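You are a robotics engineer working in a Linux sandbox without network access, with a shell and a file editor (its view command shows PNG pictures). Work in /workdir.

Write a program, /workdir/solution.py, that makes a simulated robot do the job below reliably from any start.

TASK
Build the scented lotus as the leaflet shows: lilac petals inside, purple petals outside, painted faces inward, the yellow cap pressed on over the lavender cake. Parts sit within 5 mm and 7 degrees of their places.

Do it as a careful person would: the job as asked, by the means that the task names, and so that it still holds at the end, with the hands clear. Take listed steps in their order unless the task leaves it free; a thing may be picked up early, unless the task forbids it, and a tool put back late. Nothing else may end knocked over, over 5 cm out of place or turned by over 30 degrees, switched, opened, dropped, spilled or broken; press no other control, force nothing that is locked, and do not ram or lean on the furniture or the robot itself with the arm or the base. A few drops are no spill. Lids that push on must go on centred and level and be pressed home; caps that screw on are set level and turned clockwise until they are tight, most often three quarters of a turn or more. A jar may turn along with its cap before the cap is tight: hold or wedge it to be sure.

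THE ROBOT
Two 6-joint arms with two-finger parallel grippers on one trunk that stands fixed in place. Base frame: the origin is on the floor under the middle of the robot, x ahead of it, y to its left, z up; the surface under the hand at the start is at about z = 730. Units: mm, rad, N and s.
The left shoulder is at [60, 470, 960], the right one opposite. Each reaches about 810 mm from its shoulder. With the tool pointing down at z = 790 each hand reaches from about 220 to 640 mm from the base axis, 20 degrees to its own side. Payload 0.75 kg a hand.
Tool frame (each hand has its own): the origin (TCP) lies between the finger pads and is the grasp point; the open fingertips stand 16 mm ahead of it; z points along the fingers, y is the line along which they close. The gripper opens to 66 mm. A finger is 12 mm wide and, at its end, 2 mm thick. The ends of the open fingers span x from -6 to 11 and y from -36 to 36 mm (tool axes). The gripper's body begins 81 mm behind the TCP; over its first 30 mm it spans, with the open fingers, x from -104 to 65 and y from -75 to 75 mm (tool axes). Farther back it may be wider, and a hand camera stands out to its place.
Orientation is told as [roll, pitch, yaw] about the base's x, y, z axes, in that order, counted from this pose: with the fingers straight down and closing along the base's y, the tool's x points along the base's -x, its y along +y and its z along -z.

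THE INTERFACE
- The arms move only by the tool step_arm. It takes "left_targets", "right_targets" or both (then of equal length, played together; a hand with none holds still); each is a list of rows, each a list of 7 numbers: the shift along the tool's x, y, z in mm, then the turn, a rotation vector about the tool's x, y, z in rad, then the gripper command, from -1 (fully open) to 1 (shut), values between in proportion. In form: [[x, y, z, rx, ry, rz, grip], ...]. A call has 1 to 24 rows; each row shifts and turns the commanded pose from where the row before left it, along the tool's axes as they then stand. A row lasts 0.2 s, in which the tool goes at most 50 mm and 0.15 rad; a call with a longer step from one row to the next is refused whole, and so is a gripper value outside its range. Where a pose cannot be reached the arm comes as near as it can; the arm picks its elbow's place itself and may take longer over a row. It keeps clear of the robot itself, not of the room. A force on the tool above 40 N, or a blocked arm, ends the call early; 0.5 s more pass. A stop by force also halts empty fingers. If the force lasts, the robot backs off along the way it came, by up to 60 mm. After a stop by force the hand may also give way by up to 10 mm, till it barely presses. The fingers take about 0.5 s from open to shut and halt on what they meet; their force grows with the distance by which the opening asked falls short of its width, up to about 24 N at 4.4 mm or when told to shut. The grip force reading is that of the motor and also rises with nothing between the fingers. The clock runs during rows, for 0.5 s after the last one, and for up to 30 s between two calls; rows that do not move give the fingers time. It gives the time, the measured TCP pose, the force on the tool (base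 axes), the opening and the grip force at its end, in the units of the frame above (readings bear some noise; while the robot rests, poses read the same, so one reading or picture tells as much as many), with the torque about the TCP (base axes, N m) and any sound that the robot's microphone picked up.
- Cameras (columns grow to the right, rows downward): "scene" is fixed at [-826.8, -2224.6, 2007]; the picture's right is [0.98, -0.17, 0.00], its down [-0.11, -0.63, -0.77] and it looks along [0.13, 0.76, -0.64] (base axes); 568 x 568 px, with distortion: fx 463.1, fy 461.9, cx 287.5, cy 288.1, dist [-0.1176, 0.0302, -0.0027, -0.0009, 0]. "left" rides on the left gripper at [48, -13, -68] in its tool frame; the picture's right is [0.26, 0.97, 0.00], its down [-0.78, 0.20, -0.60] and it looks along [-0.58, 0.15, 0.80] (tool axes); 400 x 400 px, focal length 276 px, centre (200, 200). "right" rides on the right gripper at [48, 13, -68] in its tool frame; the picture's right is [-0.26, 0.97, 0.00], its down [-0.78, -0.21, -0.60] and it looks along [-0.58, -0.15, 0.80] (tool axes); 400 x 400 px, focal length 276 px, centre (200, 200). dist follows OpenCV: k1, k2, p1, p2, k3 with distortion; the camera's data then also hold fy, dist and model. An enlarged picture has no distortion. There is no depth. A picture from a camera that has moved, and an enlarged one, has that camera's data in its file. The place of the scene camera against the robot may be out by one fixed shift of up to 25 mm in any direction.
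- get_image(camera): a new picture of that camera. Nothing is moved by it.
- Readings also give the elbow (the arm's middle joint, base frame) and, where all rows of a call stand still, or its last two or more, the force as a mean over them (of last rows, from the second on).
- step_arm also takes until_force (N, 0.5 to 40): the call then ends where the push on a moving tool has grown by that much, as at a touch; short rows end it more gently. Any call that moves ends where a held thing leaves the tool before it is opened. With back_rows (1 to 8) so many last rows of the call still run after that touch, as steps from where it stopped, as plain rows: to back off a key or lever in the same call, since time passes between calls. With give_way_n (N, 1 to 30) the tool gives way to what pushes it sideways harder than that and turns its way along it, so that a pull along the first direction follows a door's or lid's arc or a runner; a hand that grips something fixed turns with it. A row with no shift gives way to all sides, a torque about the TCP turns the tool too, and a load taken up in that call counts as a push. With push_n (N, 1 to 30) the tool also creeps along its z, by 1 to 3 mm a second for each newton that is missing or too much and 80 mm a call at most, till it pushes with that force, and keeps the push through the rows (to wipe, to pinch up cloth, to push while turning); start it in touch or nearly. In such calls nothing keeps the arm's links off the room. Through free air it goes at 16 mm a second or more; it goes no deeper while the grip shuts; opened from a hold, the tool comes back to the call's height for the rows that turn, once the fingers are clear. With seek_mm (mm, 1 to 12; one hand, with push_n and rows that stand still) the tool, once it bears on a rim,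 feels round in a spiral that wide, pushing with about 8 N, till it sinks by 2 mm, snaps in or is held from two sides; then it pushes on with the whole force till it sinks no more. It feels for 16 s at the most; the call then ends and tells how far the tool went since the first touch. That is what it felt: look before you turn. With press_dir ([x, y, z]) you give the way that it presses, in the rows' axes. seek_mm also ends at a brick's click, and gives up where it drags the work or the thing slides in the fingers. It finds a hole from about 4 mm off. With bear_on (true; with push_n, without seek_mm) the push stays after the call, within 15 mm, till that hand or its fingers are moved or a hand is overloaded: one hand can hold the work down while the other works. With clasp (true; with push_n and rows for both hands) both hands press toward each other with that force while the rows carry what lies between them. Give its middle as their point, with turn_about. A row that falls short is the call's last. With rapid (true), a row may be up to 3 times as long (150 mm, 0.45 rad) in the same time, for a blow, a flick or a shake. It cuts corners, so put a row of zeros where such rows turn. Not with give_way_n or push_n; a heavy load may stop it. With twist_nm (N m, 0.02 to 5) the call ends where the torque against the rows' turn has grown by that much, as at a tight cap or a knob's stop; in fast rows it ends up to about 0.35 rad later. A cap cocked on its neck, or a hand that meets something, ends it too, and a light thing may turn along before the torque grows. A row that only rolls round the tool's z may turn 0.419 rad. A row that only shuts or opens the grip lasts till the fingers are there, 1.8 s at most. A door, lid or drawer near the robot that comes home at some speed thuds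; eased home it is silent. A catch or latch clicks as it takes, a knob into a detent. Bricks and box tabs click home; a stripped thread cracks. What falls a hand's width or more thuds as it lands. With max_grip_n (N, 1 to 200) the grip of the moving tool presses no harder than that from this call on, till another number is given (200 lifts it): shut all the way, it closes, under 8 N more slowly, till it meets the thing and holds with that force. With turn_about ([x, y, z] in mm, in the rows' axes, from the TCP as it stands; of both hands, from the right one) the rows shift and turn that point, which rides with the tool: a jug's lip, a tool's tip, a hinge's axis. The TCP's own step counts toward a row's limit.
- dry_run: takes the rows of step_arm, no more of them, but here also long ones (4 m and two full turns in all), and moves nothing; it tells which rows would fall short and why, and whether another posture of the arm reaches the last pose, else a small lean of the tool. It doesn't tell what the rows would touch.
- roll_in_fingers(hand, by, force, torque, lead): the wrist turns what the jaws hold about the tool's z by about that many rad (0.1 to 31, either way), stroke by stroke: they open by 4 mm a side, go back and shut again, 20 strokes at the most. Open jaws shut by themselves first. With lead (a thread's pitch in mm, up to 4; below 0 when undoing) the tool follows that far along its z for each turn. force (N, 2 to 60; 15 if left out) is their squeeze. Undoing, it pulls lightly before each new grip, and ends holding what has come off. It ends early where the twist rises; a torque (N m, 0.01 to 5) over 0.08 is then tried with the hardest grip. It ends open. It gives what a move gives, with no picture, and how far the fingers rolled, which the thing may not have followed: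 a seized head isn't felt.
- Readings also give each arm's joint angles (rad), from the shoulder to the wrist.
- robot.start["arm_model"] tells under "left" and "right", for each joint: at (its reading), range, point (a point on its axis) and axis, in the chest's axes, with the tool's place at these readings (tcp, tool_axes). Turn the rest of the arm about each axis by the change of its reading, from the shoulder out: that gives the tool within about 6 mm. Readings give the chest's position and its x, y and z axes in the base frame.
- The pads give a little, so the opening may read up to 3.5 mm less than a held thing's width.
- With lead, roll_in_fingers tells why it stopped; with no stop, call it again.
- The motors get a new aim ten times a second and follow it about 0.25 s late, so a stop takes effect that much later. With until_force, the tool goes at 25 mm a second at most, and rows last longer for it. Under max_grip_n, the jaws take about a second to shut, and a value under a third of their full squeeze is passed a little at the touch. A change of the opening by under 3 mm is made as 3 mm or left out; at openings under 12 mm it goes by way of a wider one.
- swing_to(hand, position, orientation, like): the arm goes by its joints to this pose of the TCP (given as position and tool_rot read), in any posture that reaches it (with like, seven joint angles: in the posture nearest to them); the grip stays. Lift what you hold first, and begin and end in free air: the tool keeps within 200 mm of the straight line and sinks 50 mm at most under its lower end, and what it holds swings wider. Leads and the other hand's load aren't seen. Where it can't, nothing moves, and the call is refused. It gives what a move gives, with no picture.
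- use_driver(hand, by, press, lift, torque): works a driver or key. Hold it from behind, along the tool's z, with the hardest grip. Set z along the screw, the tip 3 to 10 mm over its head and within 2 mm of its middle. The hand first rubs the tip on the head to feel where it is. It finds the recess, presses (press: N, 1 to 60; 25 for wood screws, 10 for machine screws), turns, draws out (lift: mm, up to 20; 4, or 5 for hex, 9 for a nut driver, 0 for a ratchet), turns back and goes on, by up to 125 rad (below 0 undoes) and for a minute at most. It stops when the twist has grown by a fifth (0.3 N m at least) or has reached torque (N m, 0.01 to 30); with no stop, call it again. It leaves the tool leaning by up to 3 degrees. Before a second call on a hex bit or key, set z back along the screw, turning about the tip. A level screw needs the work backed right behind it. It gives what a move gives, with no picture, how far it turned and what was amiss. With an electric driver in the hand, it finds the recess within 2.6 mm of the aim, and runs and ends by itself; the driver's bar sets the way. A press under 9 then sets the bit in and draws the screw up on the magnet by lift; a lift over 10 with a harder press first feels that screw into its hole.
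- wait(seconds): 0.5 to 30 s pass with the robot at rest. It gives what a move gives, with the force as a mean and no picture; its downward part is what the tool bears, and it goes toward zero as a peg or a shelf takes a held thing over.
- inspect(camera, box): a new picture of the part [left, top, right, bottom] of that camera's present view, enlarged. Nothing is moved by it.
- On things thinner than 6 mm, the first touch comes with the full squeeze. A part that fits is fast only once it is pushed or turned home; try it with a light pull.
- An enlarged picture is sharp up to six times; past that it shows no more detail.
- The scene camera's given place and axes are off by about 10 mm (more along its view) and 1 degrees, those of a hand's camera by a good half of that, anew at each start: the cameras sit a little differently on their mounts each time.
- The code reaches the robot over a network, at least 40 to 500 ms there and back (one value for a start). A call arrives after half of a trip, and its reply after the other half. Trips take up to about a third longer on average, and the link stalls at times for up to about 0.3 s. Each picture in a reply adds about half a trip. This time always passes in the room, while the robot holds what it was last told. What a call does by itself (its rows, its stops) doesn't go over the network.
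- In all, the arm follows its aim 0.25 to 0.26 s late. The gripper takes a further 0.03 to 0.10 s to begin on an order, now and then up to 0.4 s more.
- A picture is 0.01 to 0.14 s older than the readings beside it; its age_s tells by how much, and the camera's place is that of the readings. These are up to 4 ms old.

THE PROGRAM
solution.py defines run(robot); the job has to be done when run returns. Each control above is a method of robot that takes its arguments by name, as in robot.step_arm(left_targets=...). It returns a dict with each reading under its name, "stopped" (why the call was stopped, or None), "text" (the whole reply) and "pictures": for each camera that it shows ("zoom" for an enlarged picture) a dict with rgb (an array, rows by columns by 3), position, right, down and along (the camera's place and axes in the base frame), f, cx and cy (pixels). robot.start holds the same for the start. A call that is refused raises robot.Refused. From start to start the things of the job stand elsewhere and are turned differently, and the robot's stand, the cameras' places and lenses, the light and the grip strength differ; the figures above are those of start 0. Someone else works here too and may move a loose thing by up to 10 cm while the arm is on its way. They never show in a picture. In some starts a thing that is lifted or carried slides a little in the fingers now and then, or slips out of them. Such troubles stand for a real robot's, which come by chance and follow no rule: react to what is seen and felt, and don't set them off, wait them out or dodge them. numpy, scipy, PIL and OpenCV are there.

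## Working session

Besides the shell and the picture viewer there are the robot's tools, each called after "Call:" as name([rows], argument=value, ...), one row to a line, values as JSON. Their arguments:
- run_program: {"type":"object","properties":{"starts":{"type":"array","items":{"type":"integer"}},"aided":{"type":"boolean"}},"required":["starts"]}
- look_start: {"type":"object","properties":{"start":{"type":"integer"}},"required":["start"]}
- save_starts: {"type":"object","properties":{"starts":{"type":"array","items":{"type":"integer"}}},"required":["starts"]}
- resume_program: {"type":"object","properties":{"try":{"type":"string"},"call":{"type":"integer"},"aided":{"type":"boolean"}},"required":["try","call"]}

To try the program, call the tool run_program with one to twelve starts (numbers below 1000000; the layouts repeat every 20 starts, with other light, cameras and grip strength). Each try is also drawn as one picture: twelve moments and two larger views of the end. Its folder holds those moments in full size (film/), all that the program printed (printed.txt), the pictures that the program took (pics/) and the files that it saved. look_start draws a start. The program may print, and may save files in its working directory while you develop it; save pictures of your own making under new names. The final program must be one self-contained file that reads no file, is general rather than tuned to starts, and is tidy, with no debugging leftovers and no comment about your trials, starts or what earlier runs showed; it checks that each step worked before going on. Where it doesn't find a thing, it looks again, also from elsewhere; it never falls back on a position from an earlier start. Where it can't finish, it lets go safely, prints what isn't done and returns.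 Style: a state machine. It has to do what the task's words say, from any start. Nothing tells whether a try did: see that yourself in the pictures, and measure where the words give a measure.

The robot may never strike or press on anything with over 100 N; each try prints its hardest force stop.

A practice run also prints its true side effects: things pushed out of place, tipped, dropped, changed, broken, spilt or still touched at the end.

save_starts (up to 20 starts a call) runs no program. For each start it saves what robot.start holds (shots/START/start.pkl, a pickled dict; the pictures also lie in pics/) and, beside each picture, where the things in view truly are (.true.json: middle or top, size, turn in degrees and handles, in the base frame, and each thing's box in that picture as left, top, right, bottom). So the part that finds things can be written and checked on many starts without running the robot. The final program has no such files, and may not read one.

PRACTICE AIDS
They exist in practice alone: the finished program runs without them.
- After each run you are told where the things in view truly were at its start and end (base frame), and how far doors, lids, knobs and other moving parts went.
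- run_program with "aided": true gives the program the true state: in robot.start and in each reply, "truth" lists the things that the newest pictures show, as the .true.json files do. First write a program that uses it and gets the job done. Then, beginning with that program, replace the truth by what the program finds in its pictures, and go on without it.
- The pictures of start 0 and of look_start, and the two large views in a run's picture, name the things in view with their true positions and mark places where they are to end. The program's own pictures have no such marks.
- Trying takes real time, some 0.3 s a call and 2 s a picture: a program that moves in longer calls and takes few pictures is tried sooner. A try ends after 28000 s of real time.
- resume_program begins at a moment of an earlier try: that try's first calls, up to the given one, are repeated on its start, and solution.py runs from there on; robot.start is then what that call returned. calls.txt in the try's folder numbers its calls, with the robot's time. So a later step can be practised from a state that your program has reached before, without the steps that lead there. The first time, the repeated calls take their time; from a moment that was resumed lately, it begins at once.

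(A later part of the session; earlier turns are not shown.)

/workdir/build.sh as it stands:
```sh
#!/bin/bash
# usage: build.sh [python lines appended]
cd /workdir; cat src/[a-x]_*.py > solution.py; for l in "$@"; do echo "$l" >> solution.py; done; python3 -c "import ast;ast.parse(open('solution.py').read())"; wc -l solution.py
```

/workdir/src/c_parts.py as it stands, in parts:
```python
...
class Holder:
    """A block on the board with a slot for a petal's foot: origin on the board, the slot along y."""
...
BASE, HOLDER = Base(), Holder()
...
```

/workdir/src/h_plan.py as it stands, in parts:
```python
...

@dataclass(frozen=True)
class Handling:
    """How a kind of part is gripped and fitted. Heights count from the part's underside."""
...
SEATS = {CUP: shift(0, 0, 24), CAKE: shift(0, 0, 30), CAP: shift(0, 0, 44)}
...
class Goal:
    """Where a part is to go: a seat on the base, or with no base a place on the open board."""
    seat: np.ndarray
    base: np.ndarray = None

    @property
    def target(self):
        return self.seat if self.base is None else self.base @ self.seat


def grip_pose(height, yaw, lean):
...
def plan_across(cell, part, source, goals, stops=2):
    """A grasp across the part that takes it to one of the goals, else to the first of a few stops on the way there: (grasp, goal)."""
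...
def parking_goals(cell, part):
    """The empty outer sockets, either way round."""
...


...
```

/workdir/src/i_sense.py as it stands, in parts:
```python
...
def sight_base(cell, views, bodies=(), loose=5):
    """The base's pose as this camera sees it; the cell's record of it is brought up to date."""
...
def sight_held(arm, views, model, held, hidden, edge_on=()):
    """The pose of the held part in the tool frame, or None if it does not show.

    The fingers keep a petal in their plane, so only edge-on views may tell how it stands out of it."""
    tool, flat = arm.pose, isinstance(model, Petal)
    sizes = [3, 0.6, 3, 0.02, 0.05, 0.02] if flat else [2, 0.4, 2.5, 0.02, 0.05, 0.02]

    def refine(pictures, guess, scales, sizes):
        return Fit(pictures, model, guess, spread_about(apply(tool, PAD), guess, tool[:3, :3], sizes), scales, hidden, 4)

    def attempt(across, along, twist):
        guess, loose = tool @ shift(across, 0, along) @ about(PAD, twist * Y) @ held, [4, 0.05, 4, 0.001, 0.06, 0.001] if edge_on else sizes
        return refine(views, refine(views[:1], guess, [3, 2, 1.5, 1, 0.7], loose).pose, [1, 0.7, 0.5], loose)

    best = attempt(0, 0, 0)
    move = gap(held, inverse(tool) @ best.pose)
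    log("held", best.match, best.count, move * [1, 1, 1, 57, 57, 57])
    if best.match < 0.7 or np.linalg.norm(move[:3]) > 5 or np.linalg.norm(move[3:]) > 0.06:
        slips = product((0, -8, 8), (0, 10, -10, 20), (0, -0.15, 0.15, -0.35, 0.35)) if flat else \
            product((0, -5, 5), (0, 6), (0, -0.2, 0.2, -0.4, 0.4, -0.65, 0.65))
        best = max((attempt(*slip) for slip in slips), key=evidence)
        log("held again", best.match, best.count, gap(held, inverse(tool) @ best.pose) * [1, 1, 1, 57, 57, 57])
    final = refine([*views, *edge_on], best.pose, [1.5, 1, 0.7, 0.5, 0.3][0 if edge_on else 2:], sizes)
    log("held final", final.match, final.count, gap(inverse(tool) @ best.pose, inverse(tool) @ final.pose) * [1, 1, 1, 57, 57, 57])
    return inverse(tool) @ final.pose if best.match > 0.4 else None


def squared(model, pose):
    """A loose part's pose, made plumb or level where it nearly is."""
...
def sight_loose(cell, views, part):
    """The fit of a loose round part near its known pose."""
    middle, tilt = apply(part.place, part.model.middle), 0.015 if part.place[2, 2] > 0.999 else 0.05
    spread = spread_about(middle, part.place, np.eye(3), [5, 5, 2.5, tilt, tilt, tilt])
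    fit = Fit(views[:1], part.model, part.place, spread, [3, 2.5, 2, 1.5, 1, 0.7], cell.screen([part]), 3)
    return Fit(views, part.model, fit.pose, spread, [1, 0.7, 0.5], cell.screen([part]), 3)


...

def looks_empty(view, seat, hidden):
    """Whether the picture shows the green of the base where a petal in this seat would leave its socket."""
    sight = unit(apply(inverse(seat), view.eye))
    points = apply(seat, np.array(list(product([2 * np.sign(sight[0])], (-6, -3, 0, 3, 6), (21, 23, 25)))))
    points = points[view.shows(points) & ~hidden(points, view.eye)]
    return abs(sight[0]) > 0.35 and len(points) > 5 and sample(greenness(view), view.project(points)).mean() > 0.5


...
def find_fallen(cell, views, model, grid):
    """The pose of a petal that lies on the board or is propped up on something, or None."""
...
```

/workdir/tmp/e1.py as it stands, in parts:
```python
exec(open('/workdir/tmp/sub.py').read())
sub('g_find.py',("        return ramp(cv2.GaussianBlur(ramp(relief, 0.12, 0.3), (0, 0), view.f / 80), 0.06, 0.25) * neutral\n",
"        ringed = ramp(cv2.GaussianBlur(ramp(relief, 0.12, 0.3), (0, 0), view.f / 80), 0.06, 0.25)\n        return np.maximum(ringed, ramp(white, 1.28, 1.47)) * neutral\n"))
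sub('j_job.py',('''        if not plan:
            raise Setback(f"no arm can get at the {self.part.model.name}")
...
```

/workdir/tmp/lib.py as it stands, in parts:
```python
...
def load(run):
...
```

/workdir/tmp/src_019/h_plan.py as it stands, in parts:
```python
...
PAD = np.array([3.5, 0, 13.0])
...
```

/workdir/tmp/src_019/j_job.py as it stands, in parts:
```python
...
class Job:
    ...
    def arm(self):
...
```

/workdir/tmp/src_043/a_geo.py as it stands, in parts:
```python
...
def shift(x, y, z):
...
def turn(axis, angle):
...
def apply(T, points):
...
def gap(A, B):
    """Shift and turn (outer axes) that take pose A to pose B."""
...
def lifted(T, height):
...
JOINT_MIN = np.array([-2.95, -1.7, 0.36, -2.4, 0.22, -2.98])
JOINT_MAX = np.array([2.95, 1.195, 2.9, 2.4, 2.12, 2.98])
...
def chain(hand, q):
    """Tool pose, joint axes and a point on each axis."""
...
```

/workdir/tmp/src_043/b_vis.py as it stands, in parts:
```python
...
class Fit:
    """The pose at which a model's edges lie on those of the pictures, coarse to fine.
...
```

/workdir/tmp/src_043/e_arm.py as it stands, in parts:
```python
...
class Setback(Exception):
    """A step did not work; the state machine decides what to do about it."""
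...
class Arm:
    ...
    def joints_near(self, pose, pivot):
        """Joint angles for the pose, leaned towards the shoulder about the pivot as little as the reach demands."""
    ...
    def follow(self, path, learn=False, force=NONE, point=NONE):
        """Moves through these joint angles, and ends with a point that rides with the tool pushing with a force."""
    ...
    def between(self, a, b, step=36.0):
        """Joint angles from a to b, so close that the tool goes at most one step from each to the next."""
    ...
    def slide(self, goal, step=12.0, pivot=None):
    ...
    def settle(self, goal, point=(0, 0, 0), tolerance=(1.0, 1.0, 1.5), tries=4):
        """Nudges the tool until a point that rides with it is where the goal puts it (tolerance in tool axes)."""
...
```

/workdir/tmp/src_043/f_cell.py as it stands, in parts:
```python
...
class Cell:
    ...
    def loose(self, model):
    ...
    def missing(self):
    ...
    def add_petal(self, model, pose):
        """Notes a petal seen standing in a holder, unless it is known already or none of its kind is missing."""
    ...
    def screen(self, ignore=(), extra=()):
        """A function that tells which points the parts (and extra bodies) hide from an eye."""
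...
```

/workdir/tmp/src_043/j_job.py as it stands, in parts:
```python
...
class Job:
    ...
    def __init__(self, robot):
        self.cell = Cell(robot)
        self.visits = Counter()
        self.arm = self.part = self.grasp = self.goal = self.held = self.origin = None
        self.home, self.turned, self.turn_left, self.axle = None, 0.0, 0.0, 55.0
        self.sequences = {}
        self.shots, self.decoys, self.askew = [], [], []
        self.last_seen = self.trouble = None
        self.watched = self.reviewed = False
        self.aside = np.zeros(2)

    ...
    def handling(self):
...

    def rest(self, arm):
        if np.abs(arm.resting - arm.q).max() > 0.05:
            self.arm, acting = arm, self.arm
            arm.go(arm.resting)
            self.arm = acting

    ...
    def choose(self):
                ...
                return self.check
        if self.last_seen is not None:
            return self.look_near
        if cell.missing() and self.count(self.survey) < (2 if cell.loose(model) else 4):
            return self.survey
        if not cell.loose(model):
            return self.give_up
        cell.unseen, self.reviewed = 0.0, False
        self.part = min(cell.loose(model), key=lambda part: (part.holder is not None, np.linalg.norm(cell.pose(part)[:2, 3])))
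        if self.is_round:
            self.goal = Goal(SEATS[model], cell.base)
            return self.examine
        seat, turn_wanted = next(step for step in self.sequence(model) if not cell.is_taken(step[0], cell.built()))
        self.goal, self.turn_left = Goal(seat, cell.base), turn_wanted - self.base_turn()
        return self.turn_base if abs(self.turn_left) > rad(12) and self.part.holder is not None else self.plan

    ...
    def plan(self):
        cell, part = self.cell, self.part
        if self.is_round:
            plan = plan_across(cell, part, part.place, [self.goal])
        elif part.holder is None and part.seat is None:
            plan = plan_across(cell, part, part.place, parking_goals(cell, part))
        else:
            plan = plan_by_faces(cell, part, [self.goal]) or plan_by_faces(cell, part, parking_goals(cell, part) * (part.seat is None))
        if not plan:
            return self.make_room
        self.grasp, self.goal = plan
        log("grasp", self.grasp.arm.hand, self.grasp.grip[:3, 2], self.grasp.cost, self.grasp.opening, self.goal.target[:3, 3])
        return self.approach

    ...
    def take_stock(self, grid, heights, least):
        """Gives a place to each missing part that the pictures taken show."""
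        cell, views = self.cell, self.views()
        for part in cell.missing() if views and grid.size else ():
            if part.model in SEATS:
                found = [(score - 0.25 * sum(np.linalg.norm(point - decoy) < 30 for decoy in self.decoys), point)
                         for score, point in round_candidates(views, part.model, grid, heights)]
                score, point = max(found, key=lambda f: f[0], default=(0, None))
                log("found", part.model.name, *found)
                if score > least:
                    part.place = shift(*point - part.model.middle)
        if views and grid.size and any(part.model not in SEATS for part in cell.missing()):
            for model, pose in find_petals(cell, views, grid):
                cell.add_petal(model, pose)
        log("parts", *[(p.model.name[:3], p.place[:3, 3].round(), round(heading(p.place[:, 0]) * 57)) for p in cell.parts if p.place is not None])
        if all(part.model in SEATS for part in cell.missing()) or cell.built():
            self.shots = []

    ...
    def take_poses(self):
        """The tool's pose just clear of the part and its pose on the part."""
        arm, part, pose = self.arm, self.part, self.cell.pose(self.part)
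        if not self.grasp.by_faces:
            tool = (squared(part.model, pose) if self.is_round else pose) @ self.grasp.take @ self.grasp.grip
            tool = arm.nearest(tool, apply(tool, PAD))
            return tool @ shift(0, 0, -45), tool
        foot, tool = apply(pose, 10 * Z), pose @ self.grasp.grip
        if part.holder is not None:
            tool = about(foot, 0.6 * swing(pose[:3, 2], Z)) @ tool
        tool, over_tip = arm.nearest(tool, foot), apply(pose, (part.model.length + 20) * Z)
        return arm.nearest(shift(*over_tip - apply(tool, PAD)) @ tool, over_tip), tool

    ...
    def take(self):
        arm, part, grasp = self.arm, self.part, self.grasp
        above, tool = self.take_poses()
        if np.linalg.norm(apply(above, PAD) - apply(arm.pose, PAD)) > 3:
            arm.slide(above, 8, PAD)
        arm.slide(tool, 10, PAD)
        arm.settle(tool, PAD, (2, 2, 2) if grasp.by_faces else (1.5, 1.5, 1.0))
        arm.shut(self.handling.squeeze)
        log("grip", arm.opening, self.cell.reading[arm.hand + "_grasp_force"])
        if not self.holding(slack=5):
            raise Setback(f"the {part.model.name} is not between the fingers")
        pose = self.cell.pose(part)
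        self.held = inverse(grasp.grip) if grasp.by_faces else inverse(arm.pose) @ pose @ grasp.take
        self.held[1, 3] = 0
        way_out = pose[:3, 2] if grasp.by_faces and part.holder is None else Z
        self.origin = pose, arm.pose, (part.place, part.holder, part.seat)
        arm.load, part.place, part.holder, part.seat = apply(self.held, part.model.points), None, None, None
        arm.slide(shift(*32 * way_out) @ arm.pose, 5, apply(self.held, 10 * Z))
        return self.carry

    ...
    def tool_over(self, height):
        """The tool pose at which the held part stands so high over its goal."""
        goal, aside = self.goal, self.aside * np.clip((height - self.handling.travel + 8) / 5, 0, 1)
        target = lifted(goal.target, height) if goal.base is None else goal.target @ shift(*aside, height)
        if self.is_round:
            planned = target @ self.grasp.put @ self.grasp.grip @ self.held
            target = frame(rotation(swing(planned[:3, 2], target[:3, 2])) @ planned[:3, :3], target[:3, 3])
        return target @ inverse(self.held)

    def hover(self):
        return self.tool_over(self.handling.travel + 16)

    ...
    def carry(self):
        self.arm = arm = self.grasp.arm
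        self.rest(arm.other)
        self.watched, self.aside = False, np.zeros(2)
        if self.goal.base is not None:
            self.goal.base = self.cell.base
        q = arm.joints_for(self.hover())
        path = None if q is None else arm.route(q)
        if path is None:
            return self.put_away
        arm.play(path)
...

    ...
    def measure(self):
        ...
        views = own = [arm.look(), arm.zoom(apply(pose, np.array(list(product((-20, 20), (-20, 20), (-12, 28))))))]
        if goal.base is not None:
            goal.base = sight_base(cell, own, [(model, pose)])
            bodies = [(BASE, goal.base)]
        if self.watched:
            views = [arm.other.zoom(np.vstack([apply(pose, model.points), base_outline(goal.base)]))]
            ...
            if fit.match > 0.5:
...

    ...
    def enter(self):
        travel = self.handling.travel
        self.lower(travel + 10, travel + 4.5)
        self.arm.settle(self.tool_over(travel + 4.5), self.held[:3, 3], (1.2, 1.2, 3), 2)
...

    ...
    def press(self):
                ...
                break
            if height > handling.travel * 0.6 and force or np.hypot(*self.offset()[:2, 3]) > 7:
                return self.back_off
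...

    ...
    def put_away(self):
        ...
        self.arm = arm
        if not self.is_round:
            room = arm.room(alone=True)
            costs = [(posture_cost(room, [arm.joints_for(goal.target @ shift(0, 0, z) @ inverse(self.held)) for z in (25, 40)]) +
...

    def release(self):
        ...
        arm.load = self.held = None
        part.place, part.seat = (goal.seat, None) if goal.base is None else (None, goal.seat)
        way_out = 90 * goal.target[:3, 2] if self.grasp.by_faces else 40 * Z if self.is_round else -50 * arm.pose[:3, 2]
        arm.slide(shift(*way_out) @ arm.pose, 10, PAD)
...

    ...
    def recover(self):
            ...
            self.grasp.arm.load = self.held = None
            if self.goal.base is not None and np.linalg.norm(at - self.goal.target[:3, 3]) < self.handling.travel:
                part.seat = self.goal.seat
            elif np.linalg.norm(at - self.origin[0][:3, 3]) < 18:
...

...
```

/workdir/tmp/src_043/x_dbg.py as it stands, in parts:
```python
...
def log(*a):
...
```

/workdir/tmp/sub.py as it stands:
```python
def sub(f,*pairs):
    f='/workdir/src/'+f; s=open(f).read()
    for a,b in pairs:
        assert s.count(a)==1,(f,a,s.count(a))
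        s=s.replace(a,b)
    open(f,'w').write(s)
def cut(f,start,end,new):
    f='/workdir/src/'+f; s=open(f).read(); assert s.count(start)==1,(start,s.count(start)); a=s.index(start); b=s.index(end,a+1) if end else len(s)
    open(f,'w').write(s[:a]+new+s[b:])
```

```bash
cd /workdir && rm -rf tmp/src_045 && cp -r src tmp/src_045 && python3 - <<'E'
exec(open('tmp/sub.py').read())
sub('h_plan.py',
('''    """Where a part is to go: a seat on the base, or with no base a place on the open board."""
    seat: np.ndarray
    base: np.ndarray = None

    @property
    def target(self):
        return self.seat if self.base is None else self.base @ self.seat
''','''    """Where a part is to go: a seat on the base or in a holder (both stand at `base`), or else a place on the open board."""
    seat: np.ndarray
    base: np.ndarray = None
    holder: int = None

    @property
    def target(self):
        return self.seat if self.base is None else self.base @ self.seat

    @property
    def on_base(self):
        return self.base is not None and self.holder is None

    def assign(self, part):
        """Notes that the part is here."""
        part.place, part.holder, part.seat = (None, None, self.seat) if self.on_base else (self.target, self.holder, None)
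'''),
('''@dataclass
class Stroke:''','''def holder_goals(cell):
    """The empty holders, either way round."""
    empty = set(range(len(cell.holders))) - {part.holder for part in cell.parts}
    return [Goal(Holder.SEAT @ turn(Z, way), cell.holders[index], index) for index in empty for way in (0, np.pi)]


@dataclass
class Stroke:'''))
sub('i_sense.py',
('''def looks_empty(''','''def sight_holder(cell, views, index, bodies):
    """The pose of an empty holder as this camera sees it."""
    pose, hidden = cell.holders[index], cell.screen(extra=bodies)
    fits = [Fit(views, HOLDER, pose @ shift(x, y, 0), [4, 4, 2, 0.01, 0.01, 0.05], [3, 2, 1.5, 1, 0.7, 0.5], hidden, 2)
            for x, y in product((0, -5, 5), repeat=2)]
    fit = max(fits, key=evidence)
    log("holder", fit.match, fit.count, gap(pose, fit.pose) * [1, 1, 1, 57, 57, 57])
    if fit.match < 0.5:
        raise Setback("the holder is not where it was")
    return fit.pose


def looks_empty('''),
('''product((0, -8, 8), (0, 10, -10, 20), (0, -0.15''','''product((0, -8, 8), (0, 10, -10, 20, 32, 44), (0, -0.15'''),
('if best.match > 0.4 else None','if min(best.match, final.match - 0.05) > 0.4 else None'),
('''"""The fit of a loose round part near its known pose."""''','''"""The fit of a part that stands or lies near its known pose on the board."""'''))
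sub('j_job.py',
('''self.shots, self.decoys, self.askew = [], [], []''','''self.shots, self.decoys, self.askew, self.put_off = [], [], [], []'''),
('''    def rest(self, arm):''','''    @property
    def travel(self):
        return self.handling.travel if self.goal.holder is None else Holder.TOP - Holder.SEAT[2, 3]

    def rest(self, arm):'''),
('''key=lambda part: (part.holder is not None, np.linalg.norm(cell.pose(part)[:2, 3])))''',
 '''key=lambda part: (part in self.put_off, part.holder is not None, np.linalg.norm(cell.pose(part)[:2, 3])))'''),
('''plan_across(cell, part, part.place, parking_goals(cell, part))''','''plan_across(cell, part, part.place, holder_goals(cell))'''),
('''        if not plan:
            return self.make_room
        self.grasp''','''        if not plan and part not in self.put_off and len(cell.loose(part.model)) > 1:
            self.put_off.append(part)
            return self.choose
        if not plan:
            return self.make_room
        self.grasp'''),
('''                cell.add_petal(model, pose)
''','''                cell.add_petal(model, pose)
            for part in {part.model: part for part in cell.missing() if part.model not in SEATS and len(cell.holders) >= 10}.values():
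                part.place = find_fallen(cell, views, part.model, grid)
'''),
('''        arm.slide(tool, 10, PAD)
        arm.settle(tool, PAD, (2, 2, 2) if grasp.by_faces else (1.5, 1.5, 1.0))
        arm.shut''','''        if self.is_round or grasp.by_faces:
            arm.slide(tool, 10, PAD)
            arm.settle(tool, PAD, (2, 2, 2) if grasp.by_faces else (1.5, 1.5, 1.0))
        else:
            arm.slide(lifted(tool, 6), 10, PAD)
            arm.settle(lifted(tool, 6), PAD, (1.5, 1.5, 1.5))
            arm.follow(arm.between(arm.q, arm.joints_near(tool, apply(tool, PAD)), 2), force=-2 * Z, point=PAD)
            log("down", gap(tool, arm.pose) * [1, 1, 1, 57, 57, 57], self.cell.reading[arm.hand + "_wrist_force"])
        arm.shut'''),
('''np.clip((height - self.handling.travel + 8) / 5, 0, 1)''','''np.clip((height - self.travel + 8) / 5, 0, 1)'''),
('''return self.tool_over(self.handling.travel + 16)''','''return self.tool_over(self.travel + 16)'''),
('''        if self.goal.base is not None:
            self.goal.base = self.cell.base''','''        if self.goal.on_base:
            self.goal.base = self.cell.base'''),
('''        if goal.base is not None:
            goal.base = sight_base(cell, own, [(model, pose)])
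            bodies = [(BASE, goal.base)]
''','''        if goal.on_base:
            goal.base = sight_base(cell, own, [(model, pose)])
            bodies = [(BASE, goal.base)]
        elif goal.holder is not None:
            goal.base = sight_holder(cell, own, goal.holder, [(model, pose)])
            bodies = [(HOLDER, goal.base)]
'''),
('''        travel = self.handling.travel
        self.lower''','''        travel = self.travel
        self.lower'''),
('''if height > handling.travel * 0.6 and force''','''if height > self.travel * 0.6 and force'''),
('''        if not self.is_round:
            room = arm.room(alone=True)''','''        if self.grasp.by_faces:
            room = arm.room(alone=True)'''),
('''        part.place, part.seat = (goal.seat, None) if goal.base is None else (None, goal.seat)
''','''        goal.assign(part)
'''),
('''< self.handling.travel:
                part.seat = self.goal.seat''','''< self.travel:
                self.goal.assign(part)'''),
('''(squared(part.model, pose) if self.is_round else pose) @''','''squared(part.model, pose) @'''),
)
E
grep -n "handling.travel" src/j_job.py; ./build.sh "$(cat tmp/drop2.py)" "DONE=lambda j: j.cell.built() and not any(p.holder is None and not p.fitted for p in j.cell.parts if p.model not in SEATS) and (G['dropped'].fitted or len(j.cell.built())>=5)"; cat tmp/sum.py
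```

```text
56:        return self.handling.travel if self.goal.holder is None else Holder.TOP - Holder.SEAT[2, 3]
572:        points = apply(pose, model.points[model.points[:, 2] > self.handling.travel])
2569 solution.py
import re,sys,glob
for d in sorted(glob.glob(f'/workdir/runs/{sys.argv[1]}_*')):
    L=open(d+'/trace.txt').read().split('\n'); out=[]; cur=''
    for l in L:
        m=re.match(r'(\d+) == (\w+) (.*) t=',l)
        if m:
            cur=m.group(3).split(' ')[-1 if 'petal' not in l else 0][:4]
            if m.group(2) in('back_off','put_away','make_room','find_base','look_near','set_down','give_up'): out.append(f'{m.group(1)}:{m.group(2)[:4]}:{cur}')
        if 'SETBACK' in l: out.append(l.split(' ')[0]+':['+('DROP' if 'left the tool' in l else ' '.join(l.split(' ')[2:])[:46])+']'+cur)
        if 'Traceback' in l: out.append('CRASH')
    print(d.split('_start')[1],len(L),' '.join(out)[:int(sys.argv[2]) if len(sys.argv)>2 else 700])
```

```bash
cd /workdir && python3 - <<'E'
exec(open('tmp/sub.py').read())
sub('j_job.py',(' and len(cell.holders) >= 10}','}'))
E
./build.sh "$(cat tmp/drop2.py)" "DONE=lambda j: G['dropped'].fitted or len(j.cell.built())>=5"
```

```text
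2569 solution.py
```

Call:
run_program(starts=[120,121,122,123,125,128])

```text
start 120: the program ran to its end; ended at 545 s after 296 calls; force stops 0; side effects: none; picture: runs/046_start120/film.png
truly, at the start (base frame, mm): scent cup middle [455.0, 189.0, 752.0], turned 164.0 degrees; lavender cake middle [514.0, 219.0, 754.0], turned 73.0 degrees; lilac petal middle [308.0, 255.0, 810.0], turned -90.0 degrees; lilac petal middle [368.0, 292.0, 810.0], turned -90.0 degrees; lilac petal middle [428.0, 329.0, 810.0], turned -90.0 degrees; lilac petal middle [488.0, 366.0, 810.0], turned -90.0 degrees; lilac petal middle [548.0, 403.0, 810.0], turned -90.0 degrees; purple petal middle [301.0, -195.0, 825.0], turned -90.0 degrees; purple petal middle [361.0, -232.0, 825.0], turned -90.0 degrees; purple petal middle [421.0, -269.0, 825.0], turned -90.0 degrees; purple petal middle [481.0, -306.0, 825.0], turned -90.0 degrees; purple petal middle [541.0, -343.0, 825.0], turned -90.0 degrees; flower heart cap middle [329.0, -321.0, 754.0], turned -47.0 degrees; lotus base middle [465.0, 30.0, 764.0], turned -90.0 degrees; grey craft board middle [430.0, 30.0, 744.0], turned -90.0 degrees; scented lotus leaflet middle [731.0, 67.0, 863.0], turned -87.0 degrees
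truly, at the end (base frame, mm): lilac petal middle [433.0, 163.0, 754.0], turned -115.0 degrees; lilac petal middle [477.0, -20.0, 833.0], turned -162.0 degrees; lilac petal middle [515.0, 33.0, 833.0], turned -90.0 degrees; lilac petal middle [477.0, 85.0, 833.0], turned -18.0 degrees; lilac petal middle [415.0, 64.0, 833.0], turned 54.0 degrees; purple petal middle [298.0, -195.0, 825.0], turned -90.0 degrees; purple petal middle [358.0, -232.0, 825.0], turned -90.0 degrees; purple petal middle [418.0, -269.0, 825.0], turned -90.0 degrees; purple petal middle [478.0, -306.0, 825.0], turned -90.0 degrees; purple petal middle [538.0, -343.0, 825.0], turned -90.0 degrees; flower heart cap middle [329.0, -321.0, 754.0], turned -47.0 degrees
DROP lilac petal 0.79 [402. 104. 853.]
Setback: dropped on purpose None
Setback: no arm can get at the lilac petal None
Setback: no arm can get at the lilac petal None
Setback: no arm can get at the lilac petal None
Setback: no arm can get at the lilac petal None
Setback: no arm can get at the lilac petal None
Setback: no arm can get at the lilac petal None
Setback: no arm can get at the lilac petal None
Setback: no arm can get at the lilac petal None
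Setback: no arm can get at the lilac petal None
Setback: no arm can get at the lilac petal None
Setback: no arm can get at the lilac petal None
Setback: no arm can get at the lilac petal None
Setback: no arm can get at the lilac petal None
Setback: no arm can get at the lilac petal None
Setback: no arm can get at the lilac petal None
Setback: no arm can get at the lilac petal None
last: 294 == stop lilac petal t=540 built 4

start 121: the program ran to its end; ended at 416 s after 225 calls; force stops 0; side effects: none; picture: runs/046_start121/film.png
truly, at the start (base frame, mm): scent cup middle [314.0, 340.0, 752.0], turned -128.0 degrees; lavender cake middle [349.0, 220.0, 754.0], turned -21.0 degrees; lilac petal middle [308.0, 255.0, 810.0], turned -90.0 degrees; lilac petal middle [368.0, 292.0, 810.0], turned -90.0 degrees; lilac petal middle [428.0, 329.0, 810.0], turned -90.0 degrees; lilac petal middle [488.0, 366.0, 810.0], turned -90.0 degrees; lilac petal middle [548.0, 403.0, 810.0], turned -90.0 degrees; purple petal middle [301.0, -195.0, 825.0], turned -90.0 degrees; purple petal middle [361.0, -232.0, 825.0], turned -90.0 degrees; purple petal middle [421.0, -269.0, 825.0], turned -90.0 degrees; purple petal middle [481.0, -306.0, 825.0], turned -90.0 degrees; purple petal middle [541.0, -343.0, 825.0], turned -90.0 degrees; flower heart cap middle [465.0, -132.0, 754.0], turned -61.0 degrees; lotus base middle [465.0, 30.0, 764.0], turned -90.0 degrees; grey craft board middle [430.0, 30.0, 744.0], turned -90.0 degrees; scented lotus leaflet middle [742.0, 122.0, 863.0], turned -89.0 degrees
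truly, at the end (base frame, mm): scent cup middle [314.0, 340.0, 752.0], turned -128.0 degrees; lavender cake middle [349.0, 220.0, 754.0], turned -21.0 degrees; lilac petal middle [309.0, 255.0, 810.0], turned -90.0 degrees; lilac petal middle [369.0, 292.0, 810.0], turned -90.0 degrees; lilac petal middle [429.0, 329.0, 810.0], turned -90.0 degrees; purple petal middle [298.0, -53.0, 741.0], turned -89.0 degrees; purple petal middle [358.0, -232.0, 825.0], turned -90.0 degrees; purple petal middle [418.0, -269.0, 825.0], turned -90.0 degrees; purple petal middle [478.0, -306.0, 825.0], turned -90.0 degrees; purple petal middle [538.0, -343.0, 825.0], turned -90.0 degrees; flower heart cap middle [465.0, -132.0, 754.0], turned -61.0 degrees
DROP purple petal 0.82 [357. -66. 932.]
Setback: dropped on purpose None
Setback: the right arm was stopped: out of reach None
Setback: the right arm was stopped: out of reach None
Setback: the right arm was stopped: out of reach None
Setback: the right arm was stopped: out of reach None
Setback: the right arm was stopped: out of reach None
Setback: the right arm was stopped: out of reach None
Setback: the right arm was stopped: out of reach None
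Setback: the right arm was stopped: out of reach None
Setback: the right arm was stopped: out of reach None
last: 222 == stop purple petal t=407 built 0

start 122: the program ran to its end; ended at 806 s after 342 calls; force stops 0; side effects: none; picture: runs/046_start122/film.png
truly, at the start (base frame, mm): scent cup middle [506.0, 282.0, 752.0], turned 91.0 degrees; lavender cake middle [584.0, 333.0, 754.0], turned -136.0 degrees; lilac petal middle [358.0, 305.0, 810.0], turned -90.0 degrees; lilac petal middle [418.0, 342.0, 810.0], turned -90.0 degrees; lilac petal middle [478.0, 379.0, 810.0], turned -90.0 degrees; lilac petal middle [538.0, 416.0, 810.0], turned -90.0 degrees; lilac petal middle [598.0, 453.0, 810.0], turned -90.0 degrees; purple petal middle [351.0, -145.0, 825.0], turned -90.0 degrees; purple petal middle [411.0, -182.0, 825.0], turned -90.0 degrees; purple petal middle [471.0, -219.0, 825.0], turned -90.0 degrees; purple petal middle [531.0, -256.0, 825.0], turned -90.0 degrees; purple petal middle [591.0, -293.0, 825.0], turned -90.0 degrees; flower heart cap middle [472.0, -75.0, 754.0], turned 153.0 degrees; grey craft board middle [480.0, 80.0, 744.0], turned -90.0 degrees; lotus base middle [515.0, 80.0, 764.0], turned -90.0 degrees
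truly, at the end (base frame, mm): scent cup middle [507.0, 282.0, 752.0], turned 91.0 degrees; lilac petal middle [362.0, 305.0, 810.0], turned -90.0 degrees; lilac petal middle [422.0, 342.0, 810.0], turned -90.0 degrees; lilac petal middle [482.0, 379.0, 810.0], turned -90.0 degrees; lilac petal middle [542.0, 416.0, 810.0], turned -90.0 degrees; lilac petal middle [602.0, 453.0, 810.0], turned -90.0 degrees; purple petal middle [445.0, -132.0, 741.0], turned 54.0 degrees; purple petal middle [477.0, 181.0, 835.0], turned 18.0 degrees; purple petal middle [604.0, 141.0, 835.0], turned -54.0 degrees; purple petal middle [605.0, 7.0, 835.0], turned -126.0 degrees; purple petal middle [477.0, -35.0, 835.0], turned 162.0 degrees; flower heart cap middle [473.0, -75.0, 754.0], turned 153.0 degrees
DROP purple petal 0.49 [370. -80. 861.]
Setback: dropped on purpose None
Setback: no arm can get at the purple petal None
Setback: no arm can get at the purple petal None
Setback: no arm can get at the purple petal None
Setback: no arm can get at the purple petal None
Setback: no arm can get at the purple petal None
Setback: no arm can get at the purple petal None
Setback: no arm can get at the purple petal None
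Setback: no arm can get at the purple petal None
Setback: no arm can get at the purple petal None
Setback: no arm can get at the purple petal None
Setback: no arm can get at the purple petal None
Setback: no arm can get at the purple petal None
Setback: no arm can get at the purple petal None
Setback: no arm can get at the purple petal None
Setback: no arm can get at the purple petal None
Setback: no arm can get at the purple petal None
last: 338 == stop purple petal t=791 built 4

start 123: the program ran to its end; ended at 427 s after 222 calls; force stops 0; side effects: none; picture: runs/046_start123/film.png
truly, at the start (base frame, mm): scent cup middle [288.0, 85.0, 752.0], turned 139.0 degrees; lavender cake middle [363.0, 182.0, 754.0], turned 166.0 degrees; lilac petal middle [308.0, 255.0, 810.0], turned -90.0 degrees; lilac petal middle [368.0, 292.0, 810.0], turned -90.0 degrees; lilac petal middle [428.0, 329.0, 810.0], turned -90.0 degrees; lilac petal middle [488.0, 366.0, 810.0], turned -90.0 degrees; lilac petal middle [548.0, 403.0, 810.0], turned -90.0 degrees; purple petal middle [301.0, -195.0, 825.0], turned -90.0 degrees; purple petal middle [361.0, -232.0, 825.0], turned -90.0 degrees; purple petal middle [421.0, -269.0, 825.0], turned -90.0 degrees; purple petal middle [481.0, -306.0, 825.0], turned -90.0 degrees; purple petal middle [541.0, -343.0, 825.0], turned -90.0 degrees; flower heart cap middle [575.0, -206.0, 754.0], turned -27.0 degrees; lotus base middle [465.0, 30.0, 764.0], turned -90.0 degrees; grey craft board middle [430.0, 30.0, 744.0], turned -90.0 degrees
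truly, at the end (base frame, mm): scent cup middle [288.0, 85.0, 752.0], turned 139.0 degrees; lavender cake middle [363.0, 182.0, 754.0], turned 166.0 degrees; lilac petal middle [309.0, 255.0, 810.0], turned -90.0 degrees; lilac petal middle [370.0, 292.0, 810.0], turned -90.0 degrees; purple petal middle [274.0, -222.0, 752.0], turned -46.0 degrees; purple petal middle [358.0, -232.0, 825.0], turned -90.0 degrees; purple petal middle [418.0, -269.0, 825.0], turned -90.0 degrees; purple petal middle [478.0, -306.0, 825.0], turned -90.0 degrees; purple petal middle [538.0, -343.0, 825.0], turned -90.0 degrees; flower heart cap middle [575.0, -206.0, 754.0], turned -27.0 degrees
DROP purple petal 0.56 [ 321. -110.  861.]
Setback: dropped on purpose None
Setback: the right arm was stopped: out of reach None
Setback: the right arm was stopped: out of reach None
Setback: the right arm was stopped: out of reach None
Setback: the right arm was stopped: out of reach None
Setback: the right arm was stopped: out of reach None
Setback: the right arm was stopped: out of reach None
Setback: the right arm was stopped: out of reach None
Setback: the right arm was stopped: out of reach None
Setback: the right arm was stopped: out of reach None
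Setback: the right arm was stopped: out of reach None
last: 220 == stop purple petal t=422 built 0

start 125: the program ran to its end; ended at 671 s after 346 calls; force stops 0; side effects: none; picture: runs/046_start125/film.png
truly, at the start (base frame, mm): scent cup middle [596.0, 365.0, 752.0], turned 36.0 degrees; lavender cake middle [446.0, 266.0, 754.0], turned 36.0 degrees; lilac petal middle [308.0, 305.0, 810.0], turned -90.0 degrees; lilac petal middle [368.0, 342.0, 810.0], turned -90.0 degrees; lilac petal middle [428.0, 379.0, 810.0], turned -90.0 degrees; lilac petal middle [487.0, 416.0, 810.0], turned -90.0 degrees; lilac petal middle [548.0, 453.0, 810.0], turned -90.0 degrees; purple petal middle [301.0, -145.0, 825.0], turned -90.0 degrees; purple petal middle [361.0, -182.0, 825.0], turned -90.0 degrees; purple petal middle [421.0, -219.0, 825.0], turned -90.0 degrees; purple petal middle [481.0, -256.0, 825.0], turned -90.0 degrees; purple petal middle [541.0, -293.0, 825.0], turned -90.0 degrees; flower heart cap middle [382.0, -109.0, 754.0], turned 110.0 degrees; lotus base middle [465.0, 80.0, 764.0], turned -90.0 degrees; grey craft board middle [430.0, 80.0, 744.0], turned -90.0 degrees
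truly, at the end (base frame, mm): scent cup middle [596.0, 365.0, 752.0], turned 36.0 degrees; lavender cake middle [446.0, 266.0, 754.0], turned 36.0 degrees; lilac petal middle [311.0, 305.0, 810.0], turned -90.0 degrees; lilac petal middle [371.0, 342.0, 810.0], turned -90.0 degrees; lilac petal middle [431.0, 379.0, 810.0], turned -90.0 degrees; purple petal middle [435.0, -103.0, 741.0], turned 15.0 degrees; purple petal middle [424.0, 187.0, 835.0], turned 18.0 degrees; purple petal middle [551.0, 146.0, 835.0], turned -54.0 degrees; purple petal middle [551.0, 13.0, 835.0], turned -126.0 degrees; purple petal middle [425.0, -29.0, 835.0], turned 162.0 degrees; flower heart cap middle [383.0, -109.0, 754.0], turned 110.0 degrees
DROP purple petal 0.73 [352. -45. 796.]
Setback: dropped on purpose None
Setback: no arm can get at the purple petal None
Setback: no arm can get at the purple petal None
Setback: no arm can get at the purple petal None
Setback: no arm can get at the purple petal None
Setback: no arm can get at the purple petal None
Setback: no arm can get at the purple petal None
Setback: no arm can get at the purple petal None
Setback: no arm can get at the purple petal None
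Setback: no arm can get at the purple petal None
Setback: no arm can get at the purple petal None
Setback: no arm can get at the purple petal None
Setback: no arm can get at the purple petal None
Setback: no arm can get at the purple petal None
Setback: no arm can get at the purple petal None
Setback: no arm can get at the purple petal None
Setback: no arm can get at the purple petal None
last: 343 == stop purple petal t=662 built 4

start 128: the program ran to its end; ended at 838 s after 412 calls; force stops 0; side effects: none; picture: runs/046_start128/film.png
truly, at the start (base frame, mm): scent cup middle [361.0, 367.0, 752.0], turned -36.0 degrees; lavender cake middle [593.0, 341.0, 754.0], turned -20.0 degrees; lilac petal middle [308.0, 255.0, 810.0], turned -90.0 degrees; lilac petal middle [368.0, 292.0, 810.0], turned -90.0 degrees; lilac petal middle [428.0, 329.0, 810.0], turned -90.0 degrees; lilac petal middle [488.0, 366.0, 810.0], turned -90.0 degrees; lilac petal middle [548.0, 403.0, 810.0], turned -90.0 degrees; purple petal middle [301.0, -195.0, 825.0], turned -90.0 degrees; purple petal middle [361.0, -232.0, 825.0], turned -90.0 degrees; purple petal middle [421.0, -269.0, 825.0], turned -90.0 degrees; purple petal middle [481.0, -306.0, 825.0], turned -90.0 degrees; purple petal middle [541.0, -343.0, 825.0], turned -90.0 degrees; flower heart cap middle [295.0, 4.0, 754.0], turned -91.0 degrees; lotus base middle [465.0, 30.0, 764.0], turned -90.0 degrees; grey craft board middle [430.0, 30.0, 744.0], turned -90.0 degrees; scented lotus leaflet middle [758.0, 83.0, 863.0], turned -88.0 degrees
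truly, at the end (base frame, mm): lilac petal middle [311.0, 255.0, 810.0], turned -90.0 degrees; lilac petal middle [371.0, 292.0, 810.0], turned -90.0 degrees; lilac petal middle [431.0, 329.0, 810.0], turned -90.0 degrees; lilac petal middle [491.0, 366.0, 810.0], turned -90.0 degrees; lilac petal middle [551.0, 403.0, 810.0], turned -90.0 degrees; purple petal middle [397.0, -173.0, 741.0], turned -112.0 degrees; purple petal middle [426.0, 130.0, 835.0], turned 18.0 degrees; purple petal middle [553.0, 90.0, 835.0], turned -54.0 degrees; flower heart cap middle [281.0, 3.0, 754.0], turned -89.0 degrees
DROP purple petal 0.24 [ 280. -158.  808.]
Setback: dropped on purpose None
Setback: the right arm was stopped: out of reach None
Setback: the right arm was stopped: out of reach None
Setback: the right arm was stopped: out of reach None
Setback: the right arm was stopped: out of reach None
Setback: the right arm was stopped: out of reach None
Setback: the right arm was stopped: out of reach None
Setback: the right arm was stopped: out of reach None
Setback: the right arm was stopped: out of reach None
Setback: the right arm was stopped: out of reach None
Setback: the right arm was stopped: out of reach None
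Setback: the right arm was stopped: out of reach None
Setback: the right arm was stopped: out of reach None
Setback: the right arm was stopped: out of reach None
Setback: the right arm was stopped: out of reach None
Setback: the right arm was stopped: out of reach None
Setback: the right arm was stopped: out of reach None
last: 409 == stop purple petal t=829 built 4
```

```bash
cd /workdir && for s in 121 123 128; do echo "--- $s"; grep -n -A22 "fallen" runs/046_start$s/trace.txt | cut -c1-230 | head -26; done; python3 - <<'E'
exec(open('tmp/lib.py').read())
for s in (121,123,128):
    L=load(f'046_start{s}')
    for i,(n,a,r) in enumerate(L):
        k=[k for k in r if 'out of reach' in k]
        if k: print(s,i,k,r[k[0]],np.round(r['right_joint angles'],2),r['right_position']); break
print(JOINT_MIN,JOINT_MAX)
E
```

```text
--- 121
66:126 fallen (0.80 564 [ 332.1 -127.9  752. ] [-0.1 -0.1 -1. ]) (0.80 564 [ 332.1 -127.9  752. ] [-0.1 -0.1 -1. ]) (0.79 564 [ 332.1 -127.9  752. ] [-0.1 -0.1 -1. ])
67-126 parts (pur [ 486. -301.  745.] 0) (pur [ 427. -264.  744.] -2) (pur [ 547. -339.  746.] 1) (pur [ 367. -228.  743.] -1) (pur [370. -56. 740.] -116) (lil [365. 295. 743.] 0) (lil [423. 333. 744.] -2) (lil [305. 257. 744.] 0)
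68-126 == choose purple petal t=246
69-126 == plan purple petal t=246
70-126 grasp right [ 1. -0. -0.] 3.16 66.00 [222.3 -59.6 742.5]
71-126 == approach purple petal t=246
72-131 loose 0.83 284 [ 0.6 -3.2  1.1 -0.6  0.3 -0.5] [ 332.2 -130.6  754.1]
73-131 == take purple petal t=257
74-134 down [ 0.1 -1.3 -1.  -0.3 -0.  -0.2] [0.5, 0.5, 2.9]
75-135 grip 53.20 22.10
76-136 == carry purple petal t=266
77-137 == align purple petal t=272
78-139 held 0.84 233 [ 0.3  0.7  0.   0.9 -0.3 -0.4]
79-139 held final 0.80 233 [-0.1 -0.   0.1  0.6  0.1  0. ]
80-139 offset [-35.9   1.7   2.3] [-1.9  0.1 -0.6]
81-139 == set_down purple petal t=272
82-140 lower -1.50 0.00 [0.6 1.3 1.9] [-2.8 -5.9 -3.6] 53.20 None
83-140 == release purple petal t=275
84-143 == choose purple petal t=280
85-143 == plan purple petal t=280
86-143 grasp right [ 0.8 -0.  -0.6] 4.88 66.00 [ 306.8 -192.3  744.5]
87-143 == approach purple petal t=280
88-147 loose 0.80 314 [ 4.3  2.7 -1.3  0.2  0.4  0.7] [308.5 -55.8 740.6]
--- 123
66:130 fallen (0.79 516 [ 273.9 -219.1  752.1] [-0.4 -0.   0.9]) (0.79 516 [ 273.9 -219.1  752.2] [-0.4 -0.   0.9]) (0.79 516 [ 273.9 -219.1  752.2] [-0.4 -0.   0.9])
67-130 parts (pur [ 546. -343.  745.] 0) (pur [ 367. -231.  743.] -2) (pur [ 426. -268.  745.] -2) (pur [ 485. -305.  745.] 1) (pur [ 327. -160.  774.] -176) (lil [309. 261. 748.] 1) (lil [436. 332. 742.] 6) (lil [370. 294. 747.] 
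68-130 == choose purple petal t=277
69-130 == plan purple petal t=277
70-130 grasp right [-0.9  0.   0.3] 5.09 66.00 [223.7 -62.8 741.7]
71-130 == approach purple petal t=277
72-135 loose 0.82 282 [-0.  -1.   0.6  2.5  1.1  1.4] [ 274.9 -220.4  751. ]
73-135 == take purple petal t=289
74-141 down [ 0.3  0.1 -1.2 -0.1  0.1  0.4] [0.1, -0.5, 3.4]
75-142 grip 52.60 33.60
76-143 == carry purple petal t=305
77-145 == align purple petal t=313
78-147 held 0.84 228 [ 1.  -0.7  0.9  1.1  0.7  0.6]
79-147 held final 0.80 180 [-0.4 -0.1  0.2  1.4  0.4  0.5]
80-147 offset [35.5 -1.9  2.3] [-2.7  1.5  0.3]
81-147 == set_down purple petal t=313
82-149 SETBACK the right arm was stopped: out of reach
83-149 == recover purple petal t=317
84-151 == choose purple petal t=320
85-151 == carry purple petal t=320
86-152 == align purple petal t=322
87-154 held 0.84 180 [ 0.2 -0.  -0.1  0.4 -0.4  0.2]
88-154 held final 0.81 180 [-0.2 -0.   0.1  0.7  0.3  0.3]
--- 128
66:125 fallen (0.82 481 [ 397.5 -169.4  740. ] [ 0.  0. -1.]) (0.65 277 [ 405.8 -172.6  739.8] [ 0. -0. -1.]) (0.65 277 [ 405.7 -172.6  739.9] [ 0. -0. -1.])
67-125 parts (pur [ 545. -339.  746.] 1) (pur [ 425. -264.  744.] 1) (pur [ 484. -302.  746.] 1) (pur [ 364. -229.  744.] 1) (pur [ 322. -138.  740.] 65) (lil [423. 334. 745.] 2) (lil [302. 260. 744.] 1) (lil [362. 296. 744.] 0) (
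68-125 == choose purple petal t=261
69-125 == plan purple petal t=261
70-125 == choose purple petal t=261
71-125 == plan purple petal t=261
72-125 grasp right [ 0.  -0.2 -1. ] 2.84 34 [439.6 -24.4 769.7]
73-125 == approach purple petal t=261
74-131 loose 0.83 205 [ 0.4  0.5 -0.6  0.5 -2.6 -1.3] [ 356.2 -228.2  824.9]
75-131 == take purple petal t=279
76-134 grip 2.70 33.50
77-135 == carry purple petal t=290
78-138 == post_lookout purple petal t=303
79-140 lookout True [0.  0.7 0.7] -0.95
80-140 == align purple petal t=309
81-142 base 0.74 1264 [ 0.5 -0.3 -0.   0.   0.  -0.1]
82-143 base 0.67 379 [-1.8  1.9 -0.   0.2  0.2  0.2]
83-143 held 0.72 171 [ 0.5 -0.  -0.9  0.   0.2 -0. ]
84-143 held final 0.71 429 [-0.1  0.1 -0.1 -0.1 -0.1  0. ]
85-143 offset [-3.3  3.2 36.8] [-0.1  0.4  0.2]
86-143 == enter purple petal t=309
87-144 lower 24.50 0.00 [ 4.  -3.1 23.3] [ 0.3 -0.4  3.1] 2.70 None
88-146 mouth [ 1.3  1.5 24.9]
121 157 ['right hand out of reach, approached as far as the arm can'] row 1 (row 1: the arm would meet the robot's body; short by 5.0 mm and 0.017 rad) [ 1.35  0.26  0.    2.35 -1.44  0.99 -0.57] [292.7, -190.7, 871.6]
123 148 ['right hand out of reach, approached as far as the arm can'] row 4 (row 4: the arm would meet the robot's body; short by 6.0 mm and 0.017 rad) [ 1.18  0.62  0.    1.68 -0.51  0.78 -1.69] [300.8, -60.4, 782.1]
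128 334 ['right hand out of reach, approached as far as the arm can'] row 16 (row 16: the arm would meet the robot's body; short by 6.0 mm and 0.035 rad) [ 1.33  0.26  0.    2.33 -1.38  0.98 -0.64] [294.7, -195.2, 868.0]
[-2.95 -1.7   0.36 -2.4   0.22 -2.98] [2.95 1.2  2.9  2.4  2.12 2.98]
```

```bash
cd /workdir && sed -n 95,154p src/a_geo.py; python3 - <<'E'
exec(open('tmp/lib.py').read())
for q in ([ 1.35,0.26,2.35,-1.44,0.99,-0.57],[1.18,0.62,1.68,-0.51,0.78,-1.69],[1.33,0.26,2.33,-1.38,0.98,-0.64]):
    T,_,o=chain('right',np.array(q)); print(np.round(o), T[:3,3].round(), T[:3,2], T[:3,0])
E
grep -l "out of reach" runs/0[234]*/trace.txt
```

```text
# -------------------------------------------------------------- kinematics

HANDS = ("left", "right")
SIDE = {"left": -1, "right": 1}
SHOULDER = {"left": np.array([60, 470, 960.0]), "right": np.array([60, -470, 960.0])}
UPPER_ARM, UPPER_BEND, FOREARM, HAND_LENGTH = 305.85, 0.196, 300.0, 199.7
JOINT_MIN = np.array([-2.95, -1.7, 0.36, -2.4, 0.22, -2.98])
JOINT_MAX = np.array([2.95, 1.195, 2.9, 2.4, 2.12, 2.98])
STIFFNESS = np.array([140, 260, 260, 100, 200, 50]) * 1000.0
DOWN = turn(Y, np.pi)
MOUNT = {
    "left": frame(nearest_rotation([[.26, .97, 0], [-.78, .2, -.6], [-.58, .15, .8]]), [48, -13, -68]),
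    "right": frame(nearest_rotation([[-.26, .97, 0], [-.78, -.21, -.6], [-.58, -.15, .8]]), [48, 13, -68]),
}


def chain(hand, q):
    """Tool pose, joint axes and a point on each axis."""
    s = SIDE[hand]
    waist = rotation(Z * s * q[0])
    fore = waist @ rotation(Y * (q[1] + q[2]))
    rolled = fore @ rotation(Z * s * q[3])
    pitched = rolled @ rotation(Y * q[4])
    elbow = SHOULDER[hand] + UPPER_ARM * direction(s * q[0], np.pi / 2 - q[1] - UPPER_BEND)
    wrist = elbow + FOREARM * fore[:, 2]
    tool = frame(pitched @ rotation(Z * s * q[5]), wrist + HAND_LENGTH * pitched[:, 2])
    axes = np.array([s * Z, waist[:, 1], waist[:, 1], s * fore[:, 2], rolled[:, 1], s * pitched[:, 2]])
    return tool, axes, np.array([SHOULDER[hand], SHOULDER[hand], elbow, wrist, wrist, wrist])


def forward(hand, q):
    return chain(hand, q)[0]


def jacobian(hand, q, point):
    _, axes, origins = chain(hand, q)
    return np.vstack([np.cross(axes, point - origins).T, axes.T])


def backward(hand, T):
    """Joint angles for a tool pose, elbow up and wrist pitched down; None if it is too far."""
    s = SIDE[hand]
    wrist = T[:3, 3] - HAND_LENGTH * T[:3, 2] - SHOULDER[hand]
    c = (wrist @ wrist - UPPER_ARM ** 2 - FOREARM ** 2) / (2 * UPPER_ARM * FOREARM)
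    if abs(c) > 1:
        return None
    bend, azimuth = np.arccos(c), heading(wrist)
    lean = np.arctan2(np.hypot(*wrist[:2]), wrist[2]) - np.arctan2(FOREARM * np.sin(bend), UPPER_ARM + FOREARM * c)
    M = (rotation(Z * azimuth) @ rotation(Y * (lean + bend))).T @ T[:3, :3]
    return np.array([s * azimuth, lean - UPPER_BEND, bend + UPPER_BEND, s * heading(M[:, 2]),
                     np.arccos(np.clip(M[2, 2], -1, 1)), s * np.arctan2(M[2, 1], -M[2, 0])])


def hand_moment(hand, q):
    """Per joint: the lever of the hand's weight, in hand lengths."""
    tool, axes, _ = chain(hand, q)
    return axes @ np.cross(tool[:3, 2], -Z)


[[  60. -470.  960.]
 [  60. -470.  960.]
 [  89. -339. 1235.]
 [ 123. -190.  976.]
 [ 123. -190.  976.]
 [ 123. -190.  976.]] [ 292. -191.  871.] [ 0.85 -0.   -0.53] [ 0.53 -0.06  0.85]
[[  60. -470.  960.]
 [  60. -470.  960.]
 [ 145. -264. 1170.]
 [ 230.  -57.  970.]
 [ 230.  -57.  970.]
 [ 230.  -57.  970.]] [303. -61. 784.] [ 0.36 -0.02 -0.93] [0.93 0.09 0.36]
[[  60. -470.  960.]
 [  60. -470.  960.]
 [  92. -339. 1235.]
 [ 130. -187.  979.]
 [ 130. -187.  979.]
 [ 130. -187.  979.]] [ 295. -195.  868.] [ 0.83 -0.04 -0.56] [ 0.55 -0.06  0.83]
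runs/046_start121/trace.txt
runs/046_start123/trace.txt
runs/046_start128/trace.txt
```

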